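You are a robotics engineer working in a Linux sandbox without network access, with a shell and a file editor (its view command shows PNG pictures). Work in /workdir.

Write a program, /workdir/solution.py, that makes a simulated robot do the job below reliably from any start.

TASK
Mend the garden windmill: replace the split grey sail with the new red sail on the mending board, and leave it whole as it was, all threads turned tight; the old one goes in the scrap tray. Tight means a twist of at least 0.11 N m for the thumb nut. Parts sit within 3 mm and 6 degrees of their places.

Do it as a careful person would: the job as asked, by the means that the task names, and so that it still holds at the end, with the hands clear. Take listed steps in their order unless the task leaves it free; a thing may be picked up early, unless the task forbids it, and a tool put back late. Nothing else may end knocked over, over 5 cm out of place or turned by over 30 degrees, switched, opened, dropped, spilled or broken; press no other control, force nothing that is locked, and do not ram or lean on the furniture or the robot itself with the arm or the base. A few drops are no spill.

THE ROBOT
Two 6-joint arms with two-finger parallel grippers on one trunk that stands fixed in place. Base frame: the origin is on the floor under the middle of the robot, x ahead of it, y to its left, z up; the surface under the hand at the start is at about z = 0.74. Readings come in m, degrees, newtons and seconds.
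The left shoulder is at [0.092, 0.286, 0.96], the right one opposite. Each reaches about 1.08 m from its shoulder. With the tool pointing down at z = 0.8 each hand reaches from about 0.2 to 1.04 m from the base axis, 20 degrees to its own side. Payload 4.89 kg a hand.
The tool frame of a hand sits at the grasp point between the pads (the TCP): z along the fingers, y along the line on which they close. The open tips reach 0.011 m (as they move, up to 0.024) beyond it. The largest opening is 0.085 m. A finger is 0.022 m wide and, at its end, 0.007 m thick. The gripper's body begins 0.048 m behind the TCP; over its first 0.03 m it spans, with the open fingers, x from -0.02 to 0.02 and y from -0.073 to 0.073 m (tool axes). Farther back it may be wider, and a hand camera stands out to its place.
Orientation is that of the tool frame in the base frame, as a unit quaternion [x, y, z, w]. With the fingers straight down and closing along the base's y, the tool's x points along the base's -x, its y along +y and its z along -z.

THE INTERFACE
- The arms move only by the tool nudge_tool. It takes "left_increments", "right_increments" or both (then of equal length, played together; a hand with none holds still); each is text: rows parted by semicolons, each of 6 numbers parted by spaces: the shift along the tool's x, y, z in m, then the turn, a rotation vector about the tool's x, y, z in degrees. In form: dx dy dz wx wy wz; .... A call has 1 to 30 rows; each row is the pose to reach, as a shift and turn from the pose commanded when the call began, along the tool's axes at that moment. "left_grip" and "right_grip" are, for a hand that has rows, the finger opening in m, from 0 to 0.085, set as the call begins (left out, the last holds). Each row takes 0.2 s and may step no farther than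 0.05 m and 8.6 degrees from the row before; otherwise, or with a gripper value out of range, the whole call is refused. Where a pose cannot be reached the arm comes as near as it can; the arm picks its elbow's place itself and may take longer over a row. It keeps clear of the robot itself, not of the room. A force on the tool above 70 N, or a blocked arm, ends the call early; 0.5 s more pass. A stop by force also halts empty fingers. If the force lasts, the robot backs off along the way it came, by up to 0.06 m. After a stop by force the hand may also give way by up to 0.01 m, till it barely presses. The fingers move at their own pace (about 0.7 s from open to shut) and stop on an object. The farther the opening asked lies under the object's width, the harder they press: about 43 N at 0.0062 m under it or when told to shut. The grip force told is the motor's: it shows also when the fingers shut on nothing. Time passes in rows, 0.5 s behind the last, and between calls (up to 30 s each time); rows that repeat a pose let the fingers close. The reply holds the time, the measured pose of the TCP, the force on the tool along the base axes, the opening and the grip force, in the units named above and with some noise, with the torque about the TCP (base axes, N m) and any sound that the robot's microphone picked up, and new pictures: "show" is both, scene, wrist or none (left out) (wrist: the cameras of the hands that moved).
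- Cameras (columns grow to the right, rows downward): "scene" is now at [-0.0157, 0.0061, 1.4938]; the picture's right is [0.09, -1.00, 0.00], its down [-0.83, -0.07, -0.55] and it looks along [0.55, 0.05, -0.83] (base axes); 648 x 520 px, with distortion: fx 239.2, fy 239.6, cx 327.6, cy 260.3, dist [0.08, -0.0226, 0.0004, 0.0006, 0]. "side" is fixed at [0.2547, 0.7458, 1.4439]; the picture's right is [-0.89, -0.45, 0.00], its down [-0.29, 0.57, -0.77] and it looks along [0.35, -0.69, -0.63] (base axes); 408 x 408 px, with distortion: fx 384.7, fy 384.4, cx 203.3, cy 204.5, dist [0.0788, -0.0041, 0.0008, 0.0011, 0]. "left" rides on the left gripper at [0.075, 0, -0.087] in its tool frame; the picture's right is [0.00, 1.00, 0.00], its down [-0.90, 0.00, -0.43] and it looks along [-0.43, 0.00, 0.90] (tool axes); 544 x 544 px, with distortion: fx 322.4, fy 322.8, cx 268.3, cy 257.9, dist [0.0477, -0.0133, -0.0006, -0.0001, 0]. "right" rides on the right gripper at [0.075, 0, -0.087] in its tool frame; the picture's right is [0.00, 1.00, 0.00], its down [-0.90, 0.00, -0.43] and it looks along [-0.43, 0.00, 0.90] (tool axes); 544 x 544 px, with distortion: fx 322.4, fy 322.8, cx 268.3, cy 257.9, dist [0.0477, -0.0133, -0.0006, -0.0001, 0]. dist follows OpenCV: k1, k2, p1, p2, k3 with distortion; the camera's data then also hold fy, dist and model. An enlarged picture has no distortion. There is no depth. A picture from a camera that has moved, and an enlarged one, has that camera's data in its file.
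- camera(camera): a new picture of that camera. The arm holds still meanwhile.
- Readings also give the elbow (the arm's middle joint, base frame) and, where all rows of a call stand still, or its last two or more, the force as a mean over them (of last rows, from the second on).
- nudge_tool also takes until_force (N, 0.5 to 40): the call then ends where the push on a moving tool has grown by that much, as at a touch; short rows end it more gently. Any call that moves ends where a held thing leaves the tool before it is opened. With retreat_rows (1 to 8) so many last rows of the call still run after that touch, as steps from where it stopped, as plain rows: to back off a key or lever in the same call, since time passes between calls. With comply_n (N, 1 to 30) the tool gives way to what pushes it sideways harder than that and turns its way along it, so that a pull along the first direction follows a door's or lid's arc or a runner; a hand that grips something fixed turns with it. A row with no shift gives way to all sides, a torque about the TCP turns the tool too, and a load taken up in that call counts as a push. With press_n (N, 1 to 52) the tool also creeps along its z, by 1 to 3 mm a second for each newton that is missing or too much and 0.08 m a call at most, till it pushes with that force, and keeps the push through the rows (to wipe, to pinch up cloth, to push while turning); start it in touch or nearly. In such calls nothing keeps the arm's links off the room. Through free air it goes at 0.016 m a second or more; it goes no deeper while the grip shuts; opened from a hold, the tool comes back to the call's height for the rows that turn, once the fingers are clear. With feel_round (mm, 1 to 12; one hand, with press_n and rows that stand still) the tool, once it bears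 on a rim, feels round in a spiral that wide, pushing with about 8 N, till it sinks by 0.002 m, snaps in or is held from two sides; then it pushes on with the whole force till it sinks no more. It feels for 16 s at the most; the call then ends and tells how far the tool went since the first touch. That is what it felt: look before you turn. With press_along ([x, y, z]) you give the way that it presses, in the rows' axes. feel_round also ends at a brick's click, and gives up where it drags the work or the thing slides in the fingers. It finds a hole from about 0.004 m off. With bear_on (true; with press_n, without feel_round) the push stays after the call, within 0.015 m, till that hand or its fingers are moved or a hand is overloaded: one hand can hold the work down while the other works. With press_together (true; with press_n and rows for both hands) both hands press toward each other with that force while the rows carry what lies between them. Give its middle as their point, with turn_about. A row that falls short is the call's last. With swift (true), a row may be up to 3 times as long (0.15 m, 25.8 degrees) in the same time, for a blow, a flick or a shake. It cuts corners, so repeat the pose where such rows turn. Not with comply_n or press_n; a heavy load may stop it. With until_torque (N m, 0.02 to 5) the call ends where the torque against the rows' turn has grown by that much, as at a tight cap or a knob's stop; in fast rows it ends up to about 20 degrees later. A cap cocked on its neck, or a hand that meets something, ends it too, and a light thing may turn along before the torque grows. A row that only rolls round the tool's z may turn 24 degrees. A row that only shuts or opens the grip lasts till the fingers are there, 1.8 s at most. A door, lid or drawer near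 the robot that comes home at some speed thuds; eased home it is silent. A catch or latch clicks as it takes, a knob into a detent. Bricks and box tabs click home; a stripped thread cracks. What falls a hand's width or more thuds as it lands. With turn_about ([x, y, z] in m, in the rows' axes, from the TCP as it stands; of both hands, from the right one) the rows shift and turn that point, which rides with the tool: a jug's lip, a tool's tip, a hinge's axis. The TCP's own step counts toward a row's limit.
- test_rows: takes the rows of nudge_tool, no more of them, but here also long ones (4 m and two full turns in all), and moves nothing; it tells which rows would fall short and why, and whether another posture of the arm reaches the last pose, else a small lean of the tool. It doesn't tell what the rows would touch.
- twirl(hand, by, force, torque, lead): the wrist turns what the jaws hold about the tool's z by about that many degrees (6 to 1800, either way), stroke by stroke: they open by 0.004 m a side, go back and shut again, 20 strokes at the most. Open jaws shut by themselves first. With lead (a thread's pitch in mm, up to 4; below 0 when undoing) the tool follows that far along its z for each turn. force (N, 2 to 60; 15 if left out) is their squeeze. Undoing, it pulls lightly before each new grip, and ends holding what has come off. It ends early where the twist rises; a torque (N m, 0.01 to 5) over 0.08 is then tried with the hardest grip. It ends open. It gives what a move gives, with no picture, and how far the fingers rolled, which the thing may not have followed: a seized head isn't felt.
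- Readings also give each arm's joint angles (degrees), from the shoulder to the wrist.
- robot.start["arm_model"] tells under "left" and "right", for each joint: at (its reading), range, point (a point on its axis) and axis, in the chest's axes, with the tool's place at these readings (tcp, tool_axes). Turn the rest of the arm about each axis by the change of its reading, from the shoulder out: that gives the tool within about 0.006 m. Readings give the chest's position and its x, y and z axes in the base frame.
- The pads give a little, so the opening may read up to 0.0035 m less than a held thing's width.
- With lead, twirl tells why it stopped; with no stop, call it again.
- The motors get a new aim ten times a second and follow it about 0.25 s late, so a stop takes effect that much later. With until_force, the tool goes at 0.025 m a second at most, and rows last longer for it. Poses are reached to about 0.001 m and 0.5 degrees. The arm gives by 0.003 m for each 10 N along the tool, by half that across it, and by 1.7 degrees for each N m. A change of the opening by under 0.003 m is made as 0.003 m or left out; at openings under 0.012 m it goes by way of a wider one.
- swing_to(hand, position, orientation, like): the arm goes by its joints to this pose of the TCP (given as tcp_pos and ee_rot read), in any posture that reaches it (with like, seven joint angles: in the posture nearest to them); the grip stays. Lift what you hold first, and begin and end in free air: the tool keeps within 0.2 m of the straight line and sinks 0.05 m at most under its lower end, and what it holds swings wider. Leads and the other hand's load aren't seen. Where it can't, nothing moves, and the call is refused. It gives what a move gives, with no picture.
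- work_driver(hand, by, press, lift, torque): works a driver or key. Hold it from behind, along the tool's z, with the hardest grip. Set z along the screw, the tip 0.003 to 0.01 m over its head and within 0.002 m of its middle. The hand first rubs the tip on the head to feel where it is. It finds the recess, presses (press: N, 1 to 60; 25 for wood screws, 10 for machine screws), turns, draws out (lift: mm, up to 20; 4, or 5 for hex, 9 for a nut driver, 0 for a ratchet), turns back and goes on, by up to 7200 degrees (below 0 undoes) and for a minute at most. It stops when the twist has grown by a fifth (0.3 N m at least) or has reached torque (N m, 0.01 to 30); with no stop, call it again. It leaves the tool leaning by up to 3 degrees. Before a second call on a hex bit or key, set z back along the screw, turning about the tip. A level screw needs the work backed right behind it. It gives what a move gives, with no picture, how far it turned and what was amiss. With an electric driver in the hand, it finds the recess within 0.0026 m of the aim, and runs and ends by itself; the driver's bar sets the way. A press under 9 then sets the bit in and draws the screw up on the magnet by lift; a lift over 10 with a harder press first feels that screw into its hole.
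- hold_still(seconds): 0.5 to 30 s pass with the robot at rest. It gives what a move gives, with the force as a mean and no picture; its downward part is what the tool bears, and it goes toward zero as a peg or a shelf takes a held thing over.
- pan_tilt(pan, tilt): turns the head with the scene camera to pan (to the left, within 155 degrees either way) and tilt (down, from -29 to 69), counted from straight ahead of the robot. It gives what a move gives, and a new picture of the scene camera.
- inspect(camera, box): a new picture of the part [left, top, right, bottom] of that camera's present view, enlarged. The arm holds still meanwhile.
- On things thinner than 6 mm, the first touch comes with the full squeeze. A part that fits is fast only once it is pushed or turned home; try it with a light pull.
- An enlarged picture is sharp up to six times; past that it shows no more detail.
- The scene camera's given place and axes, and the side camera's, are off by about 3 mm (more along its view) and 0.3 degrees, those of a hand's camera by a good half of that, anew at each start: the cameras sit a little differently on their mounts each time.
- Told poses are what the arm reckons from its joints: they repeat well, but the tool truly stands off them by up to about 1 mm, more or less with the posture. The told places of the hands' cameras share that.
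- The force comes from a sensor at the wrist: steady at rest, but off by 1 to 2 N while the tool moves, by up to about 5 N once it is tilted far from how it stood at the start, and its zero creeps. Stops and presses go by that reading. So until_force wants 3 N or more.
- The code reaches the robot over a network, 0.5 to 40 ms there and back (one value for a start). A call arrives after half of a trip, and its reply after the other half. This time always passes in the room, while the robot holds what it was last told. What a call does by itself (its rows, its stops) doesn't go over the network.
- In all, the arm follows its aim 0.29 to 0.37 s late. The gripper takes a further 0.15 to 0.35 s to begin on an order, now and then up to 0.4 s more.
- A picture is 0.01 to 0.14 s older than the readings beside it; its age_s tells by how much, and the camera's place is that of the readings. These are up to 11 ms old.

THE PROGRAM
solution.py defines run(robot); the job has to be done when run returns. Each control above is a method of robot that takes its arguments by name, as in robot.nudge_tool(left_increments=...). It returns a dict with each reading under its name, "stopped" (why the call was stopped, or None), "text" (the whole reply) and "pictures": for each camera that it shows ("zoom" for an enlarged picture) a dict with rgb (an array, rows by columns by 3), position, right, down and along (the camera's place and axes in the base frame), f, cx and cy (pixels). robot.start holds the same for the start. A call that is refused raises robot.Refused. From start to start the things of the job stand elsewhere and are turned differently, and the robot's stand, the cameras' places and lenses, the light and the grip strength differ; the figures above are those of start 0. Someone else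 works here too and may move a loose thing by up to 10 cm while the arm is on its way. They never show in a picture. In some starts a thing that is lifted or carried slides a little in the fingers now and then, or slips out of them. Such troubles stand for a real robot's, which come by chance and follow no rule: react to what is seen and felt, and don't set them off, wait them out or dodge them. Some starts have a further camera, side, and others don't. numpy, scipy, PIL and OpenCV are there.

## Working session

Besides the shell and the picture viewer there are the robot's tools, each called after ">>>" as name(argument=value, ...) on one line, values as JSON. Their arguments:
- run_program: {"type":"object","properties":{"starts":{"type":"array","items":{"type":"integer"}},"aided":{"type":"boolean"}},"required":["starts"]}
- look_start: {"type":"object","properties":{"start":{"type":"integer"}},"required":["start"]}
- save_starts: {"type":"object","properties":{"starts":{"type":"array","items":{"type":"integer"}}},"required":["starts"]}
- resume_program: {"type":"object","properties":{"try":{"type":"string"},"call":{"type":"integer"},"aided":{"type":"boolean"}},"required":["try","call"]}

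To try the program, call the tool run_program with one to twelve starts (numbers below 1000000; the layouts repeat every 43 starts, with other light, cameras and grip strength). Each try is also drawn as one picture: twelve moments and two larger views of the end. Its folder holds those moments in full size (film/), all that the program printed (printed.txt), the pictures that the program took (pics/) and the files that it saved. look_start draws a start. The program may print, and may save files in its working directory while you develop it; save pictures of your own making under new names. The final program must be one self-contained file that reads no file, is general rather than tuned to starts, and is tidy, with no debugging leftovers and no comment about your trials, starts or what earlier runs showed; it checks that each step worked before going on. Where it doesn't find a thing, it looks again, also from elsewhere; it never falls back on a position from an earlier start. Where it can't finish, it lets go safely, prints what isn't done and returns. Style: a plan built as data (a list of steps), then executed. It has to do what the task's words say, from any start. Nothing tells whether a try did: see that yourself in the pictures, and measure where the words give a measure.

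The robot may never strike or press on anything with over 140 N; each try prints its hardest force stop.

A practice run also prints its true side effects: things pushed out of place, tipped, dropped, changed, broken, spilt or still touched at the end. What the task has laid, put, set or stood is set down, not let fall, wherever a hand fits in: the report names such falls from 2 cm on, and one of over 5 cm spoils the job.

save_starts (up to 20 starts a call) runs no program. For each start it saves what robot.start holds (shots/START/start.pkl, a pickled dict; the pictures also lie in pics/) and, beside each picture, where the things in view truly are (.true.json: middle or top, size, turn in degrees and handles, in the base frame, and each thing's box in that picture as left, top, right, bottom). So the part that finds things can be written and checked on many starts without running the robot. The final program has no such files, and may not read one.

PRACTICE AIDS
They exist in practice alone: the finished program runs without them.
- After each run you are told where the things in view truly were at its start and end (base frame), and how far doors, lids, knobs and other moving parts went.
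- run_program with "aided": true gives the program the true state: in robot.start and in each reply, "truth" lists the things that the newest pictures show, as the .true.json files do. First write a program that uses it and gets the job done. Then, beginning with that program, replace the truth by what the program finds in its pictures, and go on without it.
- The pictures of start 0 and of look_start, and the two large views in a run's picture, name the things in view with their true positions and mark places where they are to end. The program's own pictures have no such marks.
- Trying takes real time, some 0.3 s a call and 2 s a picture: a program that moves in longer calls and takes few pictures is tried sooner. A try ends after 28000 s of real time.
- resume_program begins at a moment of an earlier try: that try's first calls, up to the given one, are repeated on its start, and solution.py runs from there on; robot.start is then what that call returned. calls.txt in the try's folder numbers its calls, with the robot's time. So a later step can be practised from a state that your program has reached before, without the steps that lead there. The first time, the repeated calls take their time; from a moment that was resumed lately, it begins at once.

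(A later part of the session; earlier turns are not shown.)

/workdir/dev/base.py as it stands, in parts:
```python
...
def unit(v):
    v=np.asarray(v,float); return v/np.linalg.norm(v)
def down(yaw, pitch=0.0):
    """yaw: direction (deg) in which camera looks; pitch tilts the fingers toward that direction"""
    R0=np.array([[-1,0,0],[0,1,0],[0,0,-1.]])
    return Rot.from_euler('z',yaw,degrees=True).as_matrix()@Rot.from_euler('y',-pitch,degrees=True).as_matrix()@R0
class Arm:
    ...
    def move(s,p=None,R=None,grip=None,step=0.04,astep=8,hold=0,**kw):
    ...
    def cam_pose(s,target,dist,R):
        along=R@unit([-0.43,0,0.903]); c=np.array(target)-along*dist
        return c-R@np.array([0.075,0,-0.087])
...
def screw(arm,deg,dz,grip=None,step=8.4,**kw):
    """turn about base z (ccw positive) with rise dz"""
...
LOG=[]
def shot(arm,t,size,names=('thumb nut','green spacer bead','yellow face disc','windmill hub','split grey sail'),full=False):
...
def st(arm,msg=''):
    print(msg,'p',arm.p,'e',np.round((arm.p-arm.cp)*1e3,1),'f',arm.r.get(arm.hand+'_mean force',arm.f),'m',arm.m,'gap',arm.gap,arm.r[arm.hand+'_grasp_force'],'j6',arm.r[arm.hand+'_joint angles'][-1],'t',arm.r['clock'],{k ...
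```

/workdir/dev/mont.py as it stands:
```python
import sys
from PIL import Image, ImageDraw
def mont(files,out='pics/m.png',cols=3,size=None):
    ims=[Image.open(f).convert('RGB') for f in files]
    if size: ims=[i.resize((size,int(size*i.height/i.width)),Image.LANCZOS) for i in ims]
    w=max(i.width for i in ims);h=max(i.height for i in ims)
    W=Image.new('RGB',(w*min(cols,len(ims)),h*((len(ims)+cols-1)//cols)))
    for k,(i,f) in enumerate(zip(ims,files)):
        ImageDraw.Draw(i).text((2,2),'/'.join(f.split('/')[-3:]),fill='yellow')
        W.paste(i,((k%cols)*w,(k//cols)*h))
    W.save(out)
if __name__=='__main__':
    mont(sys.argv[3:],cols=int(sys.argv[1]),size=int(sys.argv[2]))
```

```bash
cd /workdir; cat runs/006_start0/printed.txt
```

```text
at p [0.5096 0.1699 0.8783] e [-0.4 -0.1  0.3] f [0.28, 0.59, -0.04] m [-0.07  0.02  0.01] gap 0.0425 0.1 j6 -98.6 t 7.9 {"left joints allow a turn about the tool's z of": [70.0, -270.0]}
grip p [0.5096 0.1699 0.8784] e [-0.4 -0.1  0.4] f [0.25, 0.38, 0.48] m [-0.07  0.01 -0.01] gap 0.0296 35.0 j6 -98.7 t 9.7 {"left joints allow a turn about the tool's z of": [70.0, -270.0]}
brk p [0.5096 0.1699 0.8784] e [-0.4 -0.1  0.4] f [1.2 0.9 1.4] m [-0.12  0.13 -0.19] gap 0.0296 35.3 j6 -97.4 t 10.5 {"left joints allow a turn about the tool's z of": [70.0, -270.0]}
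brk p [0.5097 0.1699 0.8784] e [-0.3 -0.1  0.4] f [0.7 0.4 0.9] m [-0.06  0.07 -0.2 ] gap 0.0296 35.0 j6 -96.1 t 11.3 {"left joints allow a turn about the tool's z of": [80.0, -270.0]}
brk p [0.5097 0.1699 0.8784] e [-0.3 -0.1  0.4] f [1.  0.5 1.1] m [-0.06  0.11 -0.17] gap 0.0296 35.3 j6 -94.4 t 12.1 {"left joints allow a turn about the tool's z of": [80.0, -270.0]}
brk p [0.5097 0.1699 0.8784] e [-0.3 -0.1  0.4] f [0.3 1.5 1.2] m [-0.19  0.05 -0.18] gap 0.0296 35.3 j6 -93.0 t 13.0 {"left joints allow a turn about the tool's z of": [80.0, -260.0]}
brk p [0.5097 0.1699 0.8784] e [-0.3 -0.1  0.4] f [0.3 0.9 1. ] m [-0.11  0.03 -0.18] gap 0.0296 34.9 j6 -91.6 t 13.8 {"left joints allow a turn about the tool's z of": [80.0, -260.0]}
brk p [0.5098 0.1699 0.8784] e [-0.2 -0.1  0.4] f [0.7 2.  0.5] m [-0.27  0.1  -0.18] gap 0.0296 35.4 j6 -90.2 t 14.6 {"left joints allow a turn about the tool's z of": [80.0, -260.0]}
brk p [0.5098 0.1699 0.8784] e [-0.2 -0.1  0.4] f [1.1 0.4 0.9] m [-0.03  0.13 -0.17] gap 0.0296 35.2 j6 -88.7 t 15.4 {"left joints allow a turn about the tool's z of": [80.0, -260.0]}
brk p [0.5098 0.1699 0.8784] e [-0.2 -0.1  0.4] f [0.4 0.2 1.1] m [-0.03  0.05 -0.16] gap 0.0296 35.3 j6 -87.1 t 16.2 {"left joints allow a turn about the tool's z of": [80.0, -260.0]}
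brk p [0.5098 0.1699 0.8784] e [-0.2 -0.1  0.4] f [ 0.4 -0.1  0.9] m [ 0.03  0.05 -0.14] gap 0.0296 35.4 j6 -85.5 t 17.0 {"left joints allow a turn about the tool's z of": [90.0, -260.0]}
brk p [0.5098 0.1699 0.8784] e [-0.2 -0.1  0.4] f [ 0.7 -0.1  1.6] m [ 0.03  0.1  -0.13] gap 0.0296 35.4 j6 -84.0 t 17.9 {"left joints allow a turn about the tool's z of": [90.0, -250.0]}
turned p [0.5102 0.1698 0.8794] e [ 0.2 -0.2  0.5] f [0.6 0.5 1.2] m [-0.07  0.07 -0.01] gap 0.0296 35.2 j6 171.3 t 25.3 {"left joints allow a turn about the tool's z of": [340.0, 0.0]}
rest p [0.5102 0.1698 0.8794] e [ 0.2 -0.2  0.5] f [0.83, 0.44, 0.9] m [-0.03  0.14  0.02] gap 0.0296 35.2 j6 171.3 t 26.5 {"left joints allow a turn about the tool's z of": [340.0, 0.0]}
pull p [0.5098 0.1698 0.8818] e [-0.2 -0.2 -0.1] f [1.11, 0.43, -2.22] m [-0.2   0.18 -0.01] gap 0.0296 35.3 j6 171.1 t 27.9 {"left joints allow a turn about the tool's z of": [340.0, 0.0]}
   thumb nut [0.51, 0.17, 0.863] 180.0 0;   green spacer bead [0.51, 0.17, 0.846] -90.0 0;   yellow face disc [0.51, 0.17, 0.833] -90.0 0;   windmill hub [0.51, 0.169, 0.802] -45.0 0;   split grey sail [0.459, 0.119, 0.813] -135.0 2;
grip p [0.5097 0.1699 0.8797] e [-0.3 -0.1  0.8] f [0.83, 0.26, 0.76] m [-0.08  0.15  0.  ] gap 0.0296 20.5 j6 -98.6 t 35.9 {"left joints allow a turn about the tool's z of": [70.0, -270.0]}
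turned p [0.5097 0.1696 0.8805] e [-0.3 -0.4  0.6] f [1.4 0.7 0.5] m [-0.11  0.18 -0.03] gap 0.0296 20.7 j6 171.5 t 43.7 {"left joints allow a turn about the tool's z of": [340.0, 0.0]}
rest p [0.5097 0.1696 0.8805] e [-0.3 -0.4  0.6] f [1.6, 0.78, 0.23] m [-0.11  0.2  -0.01] gap 0.0296 20.6 j6 171.4 t 44.9 {"left joints allow a turn about the tool's z of": [340.0, 0.0]}
pull p [0.51   0.1699 0.8824] e [ 0.  -0.1 -0.5] f [0.5, 0.44, -2.96] m [-0.18  0.02 -0.01] gap 0.0296 20.3 j6 171.2 t 46.4 {"left joints allow a turn about the tool's z of": [340.0, 0.0]}
   thumb nut [0.51, 0.17, 0.864] 90.0 0;   green spacer bead [0.51, 0.17, 0.846] -90.0 0;   yellow face disc [0.51, 0.17, 0.833] -90.0 0;   windmill hub [0.51, 0.17, 0.802] -45.0 0;   split grey sail [0.459, 0.119, 0.813] -135.0 2;
grip p [0.5099 0.1701 0.8804] e [-0.1  0.1  0.5] f [0.49, 0.31, 0.31] m [-0.03  0.05  0.  ] gap 0.0296 20.2 j6 -98.5 t 54.3 {"left joints allow a turn about the tool's z of": [70.0, -270.0]}
turned p [0.5099 0.1698 0.8813] e [-0.1 -0.2  0.5] f [1.  0.7 0.7] m [-0.12  0.14 -0.03] gap 0.0296 20.7 j6 171.7 t 62.1 {"left joints allow a turn about the tool's z of": [340.0, 0.0]}
rest p [0.5099 0.1698 0.8813] e [-0.1 -0.2  0.5] f [0.74, 0.79, 0.45] m [-0.12  0.1   0.  ] gap 0.0296 20.9 j6 171.6 t 63.3 {"left joints allow a turn about the tool's z of": [340.0, 0.0]}
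pull p [0.51   0.1698 0.8835] e [ 0.  -0.2 -0.3] f [0.3, 0.54, -2.51] m [-0.28  0.04 -0.02] gap 0.0296 20.4 j6 171.4 t 64.7 {"left joints allow a turn about the tool's z of": [340.0, 0.0]}
   thumb nut [0.51, 0.17, 0.865] 0.0 0;   green spacer bead [0.51, 0.17, 0.846] -90.0 0;   yellow face disc [0.509, 0.17, 0.833] -90.0 0;   windmill hub [0.51, 0.17, 0.802] -45.0 0;   split grey sail [0.459, 0.119, 0.813] -135.0 2;
grip p [0.5098 0.1697 0.8814] e [-0.2 -0.3  0.6] f [0.74, 0.33, 0.69] m [-0.04  0.12  0.  ] gap 0.0296 19.6 j6 -98.6 t 72.4 {"left joints allow a turn about the tool's z of": [70.0, -270.0]}
turned p [0.5097 0.1698 0.8821] e [-0.3 -0.2  0.3] f [1.2 0.1 0.6] m [-0.04  0.19 -0.02] gap 0.0296 20.9 j6 171.7 t 80.3 {"left joints allow a turn about the tool's z of": [340.0, 0.0]}
rest p [0.5097 0.1698 0.8821] e [-0.3 -0.2  0.3] f [1.18, 0.17, 0.38] m [-0.03  0.21  0.01] gap 0.0296 20.4 j6 171.6 t 81.5 {"left joints allow a turn about the tool's z of": [340.0, 0.0]}
pull p [0.5097 0.1697 0.8842] e [-0.3 -0.3 -0.6] f [0.86, 0.12, -2.49] m [-0.12  0.15  0.  ] gap 0.0296 20.0 j6 171.4 t 82.9 {"left joints allow a turn about the tool's z of": [340.0, 0.0]}
   thumb nut [0.51, 0.17, 0.865] -90.0 0;   green spacer bead [0.51, 0.17, 0.846] -90.0 0;   yellow face disc [0.509, 0.17, 0.833] -90.0 0;   windmill hub [0.51, 0.169, 0.802] -45.0 0;   split grey sail [0.459, 0.119, 0.813] -135.0 2;
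grip p [0.5097 0.1696 0.8824] e [-0.3 -0.4  0.6] f [1.03, 0.63, 0.23] m [-0.1   0.14  0.  ] gap 0.0296 20.2 j6 -98.7 t 90.0 {"left joints allow a turn about the tool's z of": [70.0, -270.0]}
turned p [0.5098 0.1698 0.8831] e [-0.2 -0.2  0.4] f [ 0.7 -0.3 -0.1] m [ 0.01  0.12 -0.01] gap 0.0296 20.2 j6 171.4 t 97.8 {"left joints allow a turn about the tool's z of": [340.0, 0.0]}
rest p [0.5098 0.1698 0.8831] e [-0.2 -0.2  0.4] f [0.89, -0.06, -0.27] m [0.   0.15 0.02] gap 0.0296 20.7 j6 171.3 t 99.0 {"left joints allow a turn about the tool's z of": [340.0, 0.0]}
pull p [0.5099 0.1699 0.8852] e [-0.1 -0.1 -0.5] f [0.45, 0.31, -3.04] m [-0.16  0.07  0.  ] gap 0.0296 20.7 j6 171.2 t 100.5 {"left joints allow a turn about the tool's z of": [340.0, 0.0]}
   thumb nut [0.51, 0.17, 0.866] -180.0 0;   green spacer bead [0.51, 0.17, 0.846] -90.0 0;   yellow face disc [0.509, 0.17, 0.833] -90.0 0;   windmill hub [0.51, 0.169, 0.802] -45.0 0;   split grey sail [0.459, 0.119, 0.813] -135.0 2;
grip p [0.5099 0.1697 0.8831] e [-0.1 -0.3  0.4] f [0.45, 0.43, -0.72] m [-0.09  0.12  0.01] gap 0.0296 21.0 j6 -98.7 t 108.2 {"left joints allow a turn about the tool's z of": [70.0, -270.0]}
turned p [0.5097 0.1698 0.8839] e [-0.3 -0.2  0.3] f [ 1.2 -0.3  0.7] m [ 0.03  0.2  -0.02] gap 0.0296 20.4 j6 171.7 t 116.1 {"left joints allow a turn about the tool's z of": [340.0, 0.0]}
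rest p [0.5097 0.1698 0.8839] e [-0.3 -0.2  0.3] f [1.28, -0.32, 0.76] m [0.05 0.15 0.  ] gap 0.0296 20.5 j6 171.6 t 117.3 {"left joints allow a turn about the tool's z of": [340.0, 0.0]}
pull p [0.5097 0.1698 0.8859] e [-0.3 -0.2 -0.7] f [0.39, 0.64, -2.79] m [-0.16  0.03 -0.01] gap 0.0296 20.3 j6 171.4 t 118.7 {"left joints allow a turn about the tool's z of": [340.0, 0.0]}
   thumb nut [0.51, 0.17, 0.867] 90.0 0;   green spacer bead [0.51, 0.17, 0.846] -90.0 0;   yellow face disc [0.51, 0.17, 0.833] -90.0 0;   windmill hub [0.51, 0.169, 0.802] -45.0 0;   split grey sail [0.459, 0.119, 0.813] -135.0 2;
grip p [0.5098 0.1697 0.8838] e [-0.2 -0.3  0.2] f [1.17, 0.11, 0.95] m [-0.05  0.22 -0.01] gap 0.0296 20.6 j6 -98.4 t 126.3 {"left joints allow a turn about the tool's z of": [70.0, -270.0]}
turned p [0.5098 0.1697 0.8847] e [-0.2 -0.3  0.1] f [ 0.7 -0.2  0.2] m [ 0.01  0.11 -0.02] gap 0.0296 20.4 j6 171.5 t 134.2 {"left joints allow a turn about the tool's z of": [340.0, 0.0]}
rest p [0.5098 0.1697 0.8847] e [-0.2 -0.3  0.1] f [0.97, -0.19, 0.11] m [0.   0.12 0.  ] gap 0.0296 20.6 j6 171.4 t 135.4 {"left joints allow a turn about the tool's z of": [340.0, 0.0]}
pull p [0.51   0.1697 0.8867] e [ 0.  -0.3 -0.9] f [0.86, 0.8, -3.19] m [-0.24  0.14  0.  ] gap 0.0296 20.4 j6 171.3 t 136.8 {"left joints allow a turn about the tool's z of": [340.0, 0.0]}
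   thumb nut [0.51, 0.17, 0.868] 0.0 0;   green spacer bead [0.51, 0.17, 0.846] -90.0 0;   yellow face disc [0.51, 0.17, 0.833] -90.0 0;   windmill hub [0.51, 0.17, 0.802] -45.0 0;   split grey sail [0.459, 0.119, 0.813] -135.0 2;
grip p [0.51   0.1698 0.8857] e [ 0.  -0.2  1.1] f [1.43, 0.07, 0.13] m [-0.02  0.2  -0.01] gap 0.0296 20.6 j6 -98.6 t 144.1 {"left joints allow a turn about the tool's z of": [70.0, -270.0]}
turned p [0.5101 0.1697 0.8866] e [ 0.1 -0.3  1.1] f [ 1.3 -0.4  1.2] m [ 0.05  0.19 -0.02] gap 0.0296 20.8 j6 171.7 t 152.0 {"left joints allow a turn about the tool's z of": [340.0, 0.0]}
rest p [0.5101 0.1696 0.8866] e [ 0.1 -0.4  1.1] f [1.28, -0.32, 1.13] m [ 0.07  0.22 -0.02] gap 0.0296 20.3 j6 171.6 t 153.2 {"left joints allow a turn about the tool's z of": [340.0, 0.0]}
pull p [0.5098 0.1697 0.8888] e [-0.2 -0.3  0.3] f [1.25, -0.26, 0.48] m [ 0.04  0.21 -0.01] gap 0.0296 20.6 j6 171.5 t 154.6 {"left joints allow a turn about the tool's z of": [340.0, 0.0]}
   thumb nut [0.51, 0.17, 0.869] -90.0 0;   green spacer bead [0.509, 0.17, 0.844] -90.0 0;   yellow face disc [0.509, 0.17, 0.831] -90.0 0;   windmill hub [0.51, 0.17, 0.8] -45.0 0;   split grey sail [0.459, 0.12, 0.81] -135.0 2;
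grip p [0.5098 0.1699 0.8859] e [-0.2 -0.1  0.4] f [1.46, -0.87, 0.2] m [ 0.12  0.22 -0.02] gap 0.0296 20.7 j6 -98.7 t 161.9 {"left joints allow a turn about the tool's z of": [70.0, -270.0]}
turned p [0.5098 0.1701 0.887 ] e [-0.2  0.1  0.6] f [ 0.5 -0.7  0.4] m [ 0.09  0.08 -0.01] gap 0.0296 20.5 j6 171.6 t 169.7 {"left joints allow a turn about the tool's z of": [340.0, 0.0]}
rest p [0.5098 0.17   0.8869] e [-0.2  0.   0.5] f [0.52, -0.7, 0.39] m [ 0.06  0.1  -0.01] gap 0.0296 20.9 j6 171.4 t 170.9 {"left joints allow a turn about the tool's z of": [340.0, 0.0]}
pull p [0.5098 0.1701 0.8899] e [-0.2  0.1  0.5] f [0.98, -0.11, 0.77] m [-0.04  0.12 -0.02] gap 0.0296 20.6 j6 171.4 t 172.4 {"left joints allow a turn about the tool's z of": [340.0, 0.0]}
   thumb nut [0.51, 0.17, 0.871] -179.0 0;   green spacer bead [0.51, 0.17, 0.844] -90.0 0;   yellow face disc [0.509, 0.17, 0.831] -90.0 0;   windmill hub [0.51, 0.17, 0.8] -45.0 0;   split grey sail [0.459, 0.12, 0.81] -135.0 2;
up p [0.5096 0.1703 0.9201] e [-0.4  0.3  0.7] f [0.63, -0.69, 0.21] m [ 0.1   0.12 -0.04] gap 0.0296 20.6 j6 171.4 t 174.2 {"left joints allow a turn about the tool's z of": [340.0, 0.0]}
   thumb nut [0.51, 0.17, 0.901] -179.0 0;   green spacer bead [0.51, 0.17, 0.844] -90.0 0;   yellow face disc [0.509, 0.17, 0.831] -90.0 0;   windmill hub [0.51, 0.17, 0.8] -45.0 0;   split grey sail [0.459, 0.12, 0.81] -135.0 2;
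```

```bash
cd /workdir; tail -3 runs/006_start0/calls.txt; cat > dev/e4.py <<'E'
def run(robot):
    L=Arm(robot,'left');A=Arm(robot,'right')
    xy=np.array([0.51,0.17,0])
    L.move(xy+[0,0,0.93],down(-22.5+180+0) if 0 else L.cR)
    try:
        screw(L,-157.5,0.001,step=22.5); print('fast screw ok')
    except robot.Refused as e:
        print('refused',e); screw(L,-157.5,0,step=22.5)
    L.move(R=down(0)); st(L)
    def put(arm,p,zest,gap):
        arm.move([p[0],p[1],arm.cp[2]]); arm.move([p[0],p[1],zest+0.006],hold=2); st(arm,'above')
        arm.move([p[0],p[1],zest-0.006],step=0.002,until_force=3); st(arm,'touch')
        arm.move(hold=2); st(arm,'rest')
        arm.move(grip=gap); arm.move([p[0],p[1],zest+0.04],hold=1); shot(arm,np.array([p[0],p[1],0.76]),0.08); arm.move([p[0],p[1],0.93])
    put(L,xy+[0.09,0.24,0],0.752+0.0275,0.045)
    L.move(xy+[0,0,0.93],grip=0.04); shot(L,xy+[0,0,0.85],0.07)
    L.move(xy+[0,0,0.840+0.024],hold=2,step=0.02); L.move(grip=0.018); st(L,'bead'); shot(L,xy+[0,0,0.845],0.06)
    L.move(xy+[0,0,0.92],step=0.01,hold=1); shot(L,xy+[0,0,0.90],0.06)
    put(L,xy+[0.09,0.17,0],0.752+0.027,0.04)
    L.move(xy+[0,0,0.93],grip=0.07); shot(L,xy+[0,0,0.84],0.08)
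    L.move(xy+[0,0,0.8275+0.0203],hold=2,step=0.02); L.move(grip=0.05); st(L,'disc'); shot(L,xy+[0,0,0.83],0.08)
    L.move(xy+[0,0,0.90],step=0.01,hold=1); shot(L,xy+[0,0,0.88],0.08)
    put(L,xy+[-0.08,0.19,0],0.752+0.023,0.07)
    L.move([0.5,0.5,1.0])
    def look(t,d,R,size):
        A.move(A.cam_pose(t,d,R),R,hold=2); shot(A,t,size)
    look(xy+[0,0,0.82],0.22,down(0,-25.5),0.1)
    look(xy+[0,0,0.82],0.22,down(90,25),0.1)
    # grey sail
    e=unit([-1,-1,0])
    A.move(xy+e*0.055+[0,0,0.92],down(-135+0),grip=0.035); shot(A,xy+e*0.05+[0,0,0.82],0.12)
    A.move(xy+e*0.055+[0,0,0.811+0.024],hold=2,step=0.02); A.move(grip=0.012); st(A,'grey'); shot(A,xy+e*0.05+[0,0,0.82],0.14,full=True)
    for k in range(4):
        A.move(A.cp+[0,0,0.005],hold=2); st(A,'lift')
    A.move(A.cp+[0,0,0.04],hold=2); shot(A,A.cp-[0,0,0.02],0.14)
    A.move([0.582,0.004,0.9],down(-134))
    A.move([0.582,0.004,0.82]); A.move([0.582,0.004,0.77],step=0.004,until_force=3); st(A,'tray'); A.move(grip=0.035)
    A.move([0.582,0.004,0.92],hold=1); shot(A,np.array([0.582,0.004,0.76]),0.2)
    look(xy+e*0.02+[0,0,0.81],0.2,down(45,-25.5),0.08)
    look(xy+e*0.02+[0,0,0.81],0.2,down(45,0),0.08)
    pickle.dump(LOG,open('log.pkl','wb'))
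E
cat dev/base.py dev/e4.py > solution.py
```

```text
99 172.4 s inspect
100 174.2 s nudge_tool
101 174.2 s inspect
```

>>> resume_program(try="runs/006_start0", call=100, aided=true)

```text
start 0: the program crashed; ended at 259 s after 67 calls; force stops 0; side effects: none; picture: runs/007_start0/film.png
truly, at the start (base frame, m): windmill hub middle [0.51, 0.17, 0.8], turned -45.0 degrees; white sail middle [0.56, 0.119, 0.81], turned -45.0 degrees; red sail middle [0.56, 0.22, 0.81], turned 45.0 degrees; white sail middle [0.46, 0.22, 0.81], turned 135.0 degrees; red sail middle [0.37, -0.146, 0.756], turned -151.0 degrees; yellow face disc middle [0.51, 0.17, 0.831], turned -90.0 degrees; green spacer bead middle [0.51, 0.17, 0.844], turned -90.0 degrees; thumb nut middle [0.51, 0.17, 0.86], turned -90.0 degrees; split grey sail middle [0.46, 0.119, 0.81], turned -135.0 degrees; scrap tray inside top [0.582, 0.004, 0.756], turned -134.0 degrees; scrap tray middle [0.582, 0.004, 0.766], turned -134.0 degrees; windmill stake middle [0.51, 0.315, 0.806], turned -90.0 degrees; windmill leaflet middle [0.873, 0.243, 0.873], turned -88.0 degrees; mending board middle [0.52, 0.17, 0.758], turned -90.0 degrees; purple t-shirt middle [0.465, -0.376, 0.766], its own corners (two of the hem, then the upper outer ends) [[0.377, -0.329, 0.742], [0.493, -0.447, 0.742], [0.512, -0.425, 0.756], [0.443, -0.302, 0.741]], the middle of its top edge [0.572, -0.441, 0.748], 20% lying open
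truly, at the end (base frame, m): windmill hub middle [0.511, 0.169, 0.8], turned -109.0 degrees; white sail middle [0.488, 0.102, 0.811], turned -109.0 degrees; red sail middle [0.579, 0.146, 0.81], turned -19.0 degrees; white sail middle [0.534, 0.237, 0.811], turned 71.0 degrees; red sail middle [0.37, -0.146, 0.756], turned -151.0 degrees; yellow face disc middle [0.43, 0.36, 0.758], turned -90.0 degrees; green spacer bead middle [0.6, 0.34, 0.759], turned -128.0 degrees; thumb nut middle [0.601, 0.411, 0.76], turned 23.0 degrees; split grey sail middle [0.443, 0.2, 0.794], turned 165.0 degrees; scrap tray inside top [0.582, 0.004, 0.756], turned -134.0 degrees; windmill stake middle [0.511, 0.314, 0.806], turned -90.0 degrees; mending board middle [0.52, 0.17, 0.758], turned -90.0 degrees; scrap tray middle [0.582, 0.004, 0.766], turned -134.0 degrees; windmill leaflet middle [0.873, 0.243, 0.873], turned -88.0 degrees
, -1.87] m [-0.07  0.03  0.11] gap 0.0181 29.6 j6 -175.3 t 244.8 {"right joints allow a turn about the tool's z of": [350.0, 0.0]}
lift p [0.4702 0.1319 0.8541] e [-0.9  0.8 -0.9] f [-0.42, 1.33, 0.13] m [-0.16 -0.06  0.  ] gap 0.0181 29.0 j6 -175.1 t 246.0 {"right joints allow a turn about the tool's z of": [350.0, 0.0]}
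   thumb nut [0.601, 0.411, 0.76] 23.0 0;   green spacer bead [0.6, 0.34, 0.759] -128.0 0;   yellow face disc [0.43, 0.36, 0.758] -90.0 0;   windmill hub [0.511, 0.169, 0.8] -47.0 2;   split grey sail [0.458, 0.122, 0.87] -143.0 2;
stopped stopped in row 2 (right hand): the force on the tool changed by as much as was asked; the commanded pose now lies on the row's line, as far along as the tool got
tray p [0.4745 0.1237 0.8193] e [0. 0. 0.] f [-0.7  0.8  3.4] m [-0.09 -0.14  0.02] gap 0.0181 28.6 j6 -175.4 t 250.5 {'stopped': "stopped in row 2 (right hand): the force on the tool changed by as much as was asked; the commanded pose now lies on the row's line, as far along as the tool got", "right joints allow a turn about the tool's z of": [350.0, 0.0], 'stopped in row 2 (right hand)': "the force on the tool changed by as much as was asked; the commanded pose now lies on the row's line, as far along as the tool got"}
   thumb nut [0.601, 0.411, 0.76] 23.0 0;   green spacer bead [0.6, 0.34, 0.759] -128.0 0;   yellow face disc [0.43, 0.36, 0.758] -90.0 0;   windmill hub [0.511, 0.17, 0.8] -44.0 1;   split grey sail [0.468, 0.115, 0.792] -151.0 49;
Traceback (most recent call last):
  File "solution.py", line 149, in run
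    look(xy+e*0.02+[0,0,0.81],0.2,down(45,-25.5),0.08)
    ~~~~^^^^^^^^^^^^^^^^^^^^^^^^^^^^^^^^^^^^^^^^^^^^^^
  File "solution.py", line 136, in look
    A.move(A.cam_pose(t,d,R),R,hold=2); shot(A,t,size)
                                        ~~~~^^^^^^^^^^
  File "solution.py", line 104, in shot
    r=robot.inspect(camera=arm.hand,box=[int(max(0,u[0]-h)),int(max(0,u[1]-h)),int(min(544,u[0]+h)),int(min(544,u[1]+h))]); LOG.append((r['pictures']['zoom'],r.get('truth'),arm.p,arm.R))
Refused: -43 is not a number from 0 to 544
```

```bash
cd /workdir; d=$(ls -d runs/* | tail -1); echo $d; cat $d/printed.txt | sed 's/{"[a-z]* joints allow.*//' ; python3 dev/mont.py 4 480 $d/pics/*zoom.png
```

```text
runs/007_start0
fast screw ok
 p [0.5101 0.1702 0.9312] e [0.1 0.2 0.2] f [0.6 0.5 0.1] m [-0.09  0.09 -0.02] gap 0.0296 20.9 j6 14.2 t 178.0 
above p [0.6013 0.4108 0.7872] e [1.3 0.8 1.7] f [1.46, -0.42, 0.14] m [ 0.08  0.16 -0.01] gap 0.0296 19.7 j6 -13.3 t 181.8 
stopped stopped in row 7 (left hand): the force on the tool changed by as much as was asked; the commanded pose now lies on the row's line, as far along as the tool got
touch p [0.6013 0.4107 0.7791] e [0. 0. 0.] f [1.2 0.  0.6] m [-0.02  0.15 -0.01] gap 0.0296 20.7 j6 -13.3 t 183.7 {'stopped': "stopped in row 7 (left hand): the force on the tool changed by as much as was asked; the commanded pose now lies on the row's line, as far along as the tool got", "left joints allow a turn about the tool's z of": [160.0, -180.0], 'stopped in row 7 (left hand)': "the force on the tool changed by as much as was asked; the commanded pose now lies on the row's line, as far along as the tool got"}
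rest p [0.6013 0.4107 0.7792] e [0.  0.  0.1] f [0.74, 0.08, 0.96] m [-0.01  0.14 -0.01] gap 0.0296 20.6 j6 -13.3 t 184.9 
   thumb nut [0.601, 0.411, 0.76] 23.0 0;   green spacer bead [0.51, 0.17, 0.844] -90.0 0;   yellow face disc [0.509, 0.17, 0.831] -90.0 0;   windmill hub [0.51, 0.17, 0.8] -45.0 0;   split grey sail [0.459, 0.12, 0.81] -135.0 2;
   thumb nut [0.601, 0.411, 0.76] 23.0 0;   green spacer bead [0.51, 0.17, 0.844] -90.0 0;   yellow face disc [0.509, 0.17, 0.831] -90.0 0;   windmill hub [0.51, 0.17, 0.8] -45.0 0;   split grey sail [0.459, 0.12, 0.81] -135.0 2;
bead p [0.5087 0.1701 0.8637] e [-1.3  0.1 -0.3] f [1.37, 0.22, 0.31] m [-0.05  0.19 -0.01] gap 0.0218 20.4 j6 14.1 t 194.5 
   thumb nut [0.601, 0.411, 0.76] 23.0 0;   green spacer bead [0.51, 0.17, 0.844] -90.0 0;   yellow face disc [0.509, 0.17, 0.831] -90.0 0;   windmill hub [0.51, 0.17, 0.8] -45.0 0;   split grey sail [0.459, 0.12, 0.81] -135.0 2;
   thumb nut [0.601, 0.411, 0.76] 23.0 0;   green spacer bead [0.509, 0.17, 0.899] -90.0 0;   yellow face disc [0.509, 0.17, 0.831] -90.0 0;   windmill hub [0.51, 0.17, 0.8] -45.0 0;   split grey sail [0.459, 0.12, 0.81] -135.0 2;
above p [0.5996 0.3397 0.7852] e [-0.4 -0.3  0.2] f [1.02, 0.11, 0.15] m [-0.02  0.1  -0.01] gap 0.0215 19.8 j6 -5.7 t 200.0 
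stopped stopped in row 6 (left hand): the force on the tool changed by as much as was asked; the commanded pose now lies on the row's line, as far along as the tool got
touch p [0.5996 0.34   0.7778] e [0. 0. 0.] f [ 0.7 -0.9  0.3] m [ 0.1   0.11 -0.01] gap 0.0215 20.1 j6 -5.7 t 201.8 {'stopped': "stopped in row 6 (left hand): the force on the tool changed by as much as was asked; the commanded pose now lies on the row's line, as far along as the tool got", "left joints allow a turn about the tool's z of": [170.0, -180.0], 'stopped in row 6 (left hand)': "the force on the tool changed by as much as was asked; the commanded pose now lies on the row's line, as far along as the tool got"}
rest p [0.5997 0.34   0.7778] e [0.1 0.  0. ] f [0.76, -0.74, 0.19] m [0.04 0.1  0.  ] gap 0.0215 19.5 j6 -5.7 t 203.0 
   thumb nut [0.601, 0.411, 0.76] 23.0 0;   green spacer bead [0.6, 0.34, 0.759] -128.0 0;   yellow face disc [0.509, 0.17, 0.831] -90.0 0;   windmill hub [0.51, 0.17, 0.8] -45.0 0;   split grey sail [0.459, 0.12, 0.81] -135.0 2;
   thumb nut [0.601, 0.411, 0.76] 23.0 0;   green spacer bead [0.6, 0.34, 0.759] -128.0 0;   yellow face disc [0.509, 0.17, 0.831] -90.0 0;   windmill hub [0.51, 0.17, 0.8] -45.0 0;   split grey sail [0.459, 0.12, 0.81] -135.0 2;
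disc p [0.5093 0.1696 0.847 ] e [-0.7 -0.4 -0.8] f [0.02, -1.03, -0.22] m [ 0.07  0.01 -0.01] gap 0.054 20.2 j6 14.1 t 211.8 
   thumb nut [0.601, 0.411, 0.76] 23.0 0;   green spacer bead [0.6, 0.34, 0.759] -128.0 0;   yellow face disc [0.509, 0.17, 0.831] -90.0 0;   windmill hub [0.51, 0.17, 0.8] -45.0 0;   split grey sail [0.459, 0.12, 0.81] -135.0 3;
   thumb nut [0.601, 0.411, 0.76] 23.0 0;   green spacer bead [0.6, 0.34, 0.759] -128.0 0;   yellow face disc [0.509, 0.17, 0.883] -90.0 0;   windmill hub [0.51, 0.17, 0.8] -45.0 0;   split grey sail [0.459, 0.12, 0.81] -135.0 3;
above p [0.4295 0.3602 0.7807] e [-0.5  0.2 -0.3] f [1.54, 0.26, 0.3] m [-0.06  0.15 -0.01] gap 0.054 20.3 j6 -11.7 t 217.3 
stopped stopped in row 6 (left hand): the force on the tool changed by as much as was asked; the commanded pose now lies on the row's line, as far along as the tool got
touch p [0.4297 0.3602 0.7741] e [0. 0. 0.] f [0.6 0.  1. ] m [-0.04  0.09 -0.01] gap 0.054 20.4 j6 -11.7 t 219.0 {'stopped': "stopped in row 6 (left hand): the force on the tool changed by as much as was asked; the commanded pose now lies on the row's line, as far along as the tool got", "left joints allow a turn about the tool's z of": [160.0, -180.0], 'stopped in row 6 (left hand)': "the force on the tool changed by as much as was asked; the commanded pose now lies on the row's line, as far along as the tool got"}
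rest p [0.4297 0.3602 0.7741] e [0. 0. 0.] f [0.63, 0.25, 0.95] m [-0.08  0.1  -0.01] gap 0.054 20.7 j6 -11.7 t 220.2 
   thumb nut [0.601, 0.411, 0.76] 23.0 0;   green spacer bead [0.6, 0.34, 0.759] -128.0 0;   yellow face disc [0.43, 0.36, 0.758] -90.0 0;   windmill hub [0.51, 0.17, 0.8] -45.0 0;   split grey sail [0.459, 0.12, 0.81] -135.0 3;
   thumb nut [0.601, 0.411, 0.76] 23.0 0;   green spacer bead [0.6, 0.34, 0.759] -128.0 0;   yellow face disc [0.43, 0.36, 0.758] -90.0 0;   windmill hub [0.51, 0.17, 0.8] -45.0 0;   split grey sail [0.459, 0.12, 0.81] -135.0 3;
   thumb nut [0.601, 0.411, 0.76] 23.0 0;   green spacer bead [0.6, 0.34, 0.759] -128.0 0;   yellow face disc [0.43, 0.36, 0.758] -90.0 0;   windmill hub [0.51, 0.17, 0.8] -45.0 0;   split grey sail [0.459, 0.12, 0.81] -135.0 3;
   thumb nut [0.601, 0.411, 0.76] 23.0 0;   green spacer bead [0.6, 0.34, 0.759] -128.0 0;   yellow face disc [0.43, 0.36, 0.758] -90.0 0;   windmill hub [0.51, 0.17, 0.8] -45.0 0;   split grey sail [0.459, 0.12, 0.81] -135.0 3;
grey p [0.4689 0.1328 0.8346] e [-2.2  1.7 -0.4] f [-1.37, 2.44, 1.05] m [ 0.   -0.03  0.18] gap 0.0185 28.9 j6 -175.4 t 241.1 
   thumb nut [0.601, 0.411, 0.76] 23.0 0;   green spacer bead [0.6, 0.34, 0.759] -128.0 0;   yellow face disc [0.43, 0.36, 0.758] -90.0 0;   windmill hub [0.511, 0.169, 0.8] -50.0 2;   split grey sail [0.456, 0.124, 0.811] -142.0 2;
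lift p [0.4689 0.133  0.8376] e [-2.2  1.9 -2.4] f [-0.95, 5.23, -2.36] m [-0.03  0.05  0.22] gap 0.0181 28.8 j6 -175.6 t 242.4 
lift p [0.4695 0.1329 0.8427] e [-1.6  1.8 -2.3] f [-0.86, 4.27, -1.74] m [-0.11 -0.02  0.15] gap 0.0181 29.3 j6 -175.4 t 243.6 
lift p [0.4693 0.1328 0.8481] e [-1.8  1.7 -1.9] f [0.22, 4.23, -1.87] m [-0.07  0.03  0.11] gap 0.0181 29.6 j6 -175.3 t 244.8 
lift p [0.4702 0.1319 0.8541] e [-0.9  0.8 -0.9] f [-0.42, 1.33, 0.13] m [-0.16 -0.06  0.  ] gap 0.0181 29.0 j6 -175.1 t 246.0 
   thumb nut [0.601, 0.411, 0.76] 23.0 0;   green spacer bead [0.6, 0.34, 0.759] -128.0 0;   yellow face disc [0.43, 0.36, 0.758] -90.0 0;   windmill hub [0.511, 0.169, 0.8] -47.0 2;   split grey sail [0.458, 0.122, 0.87] -143.0 2;
stopped stopped in row 2 (right hand): the force on the tool changed by as much as was asked; the commanded pose now lies on the row's line, as far along as the tool got
tray p [0.4745 0.1237 0.8193] e [0. 0. 0.] f [-0.7  0.8  3.4] m [-0.09 -0.14  0.02] gap 0.0181 28.6 j6 -175.4 t 250.5 {'stopped': "stopped in row 2 (right hand): the force on the tool changed by as much as was asked; the commanded pose now lies on the row's line, as far along as the tool got", "right joints allow a turn about the tool's z of": [350.0, 0.0], 'stopped in row 2 (right hand)': "the force on the tool changed by as much as was asked; the commanded pose now lies on the row's line, as far along as the tool got"}
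   thumb nut [0.601, 0.411, 0.76] 23.0 0;   green spacer bead [0.6, 0.34, 0.759] -128.0 0;   yellow face disc [0.43, 0.36, 0.758] -90.0 0;   windmill hub [0.511, 0.17, 0.8] -44.0 1;   split grey sail [0.468, 0.115, 0.792] -151.0 49;
Traceback (most recent call last):
  File "solution.py", line 149, in run
    look(xy+e*0.02+[0,0,0.81],0.2,down(45,-25.5),0.08)
    ~~~~^^^^^^^^^^^^^^^^^^^^^^^^^^^^^^^^^^^^^^^^^^^^^^
  File "solution.py", line 136, in look
    A.move(A.cam_pose(t,d,R),R,hold=2); shot(A,t,size)
                                        ~~~~^^^^^^^^^^
  File "solution.py", line 104, in shot
    r=robot.inspect(camera=arm.hand,box=[int(max(0,u[0]-h)),int(max(0,u[1]-h)),int(min(544,u[0]+h)),int(min(544,u[1]+h))]); LOG.append((r['pictures']['zoom'],r.get('truth'),arm.p,arm.R))
Refused: -43 is not a number from 0 to 544
```

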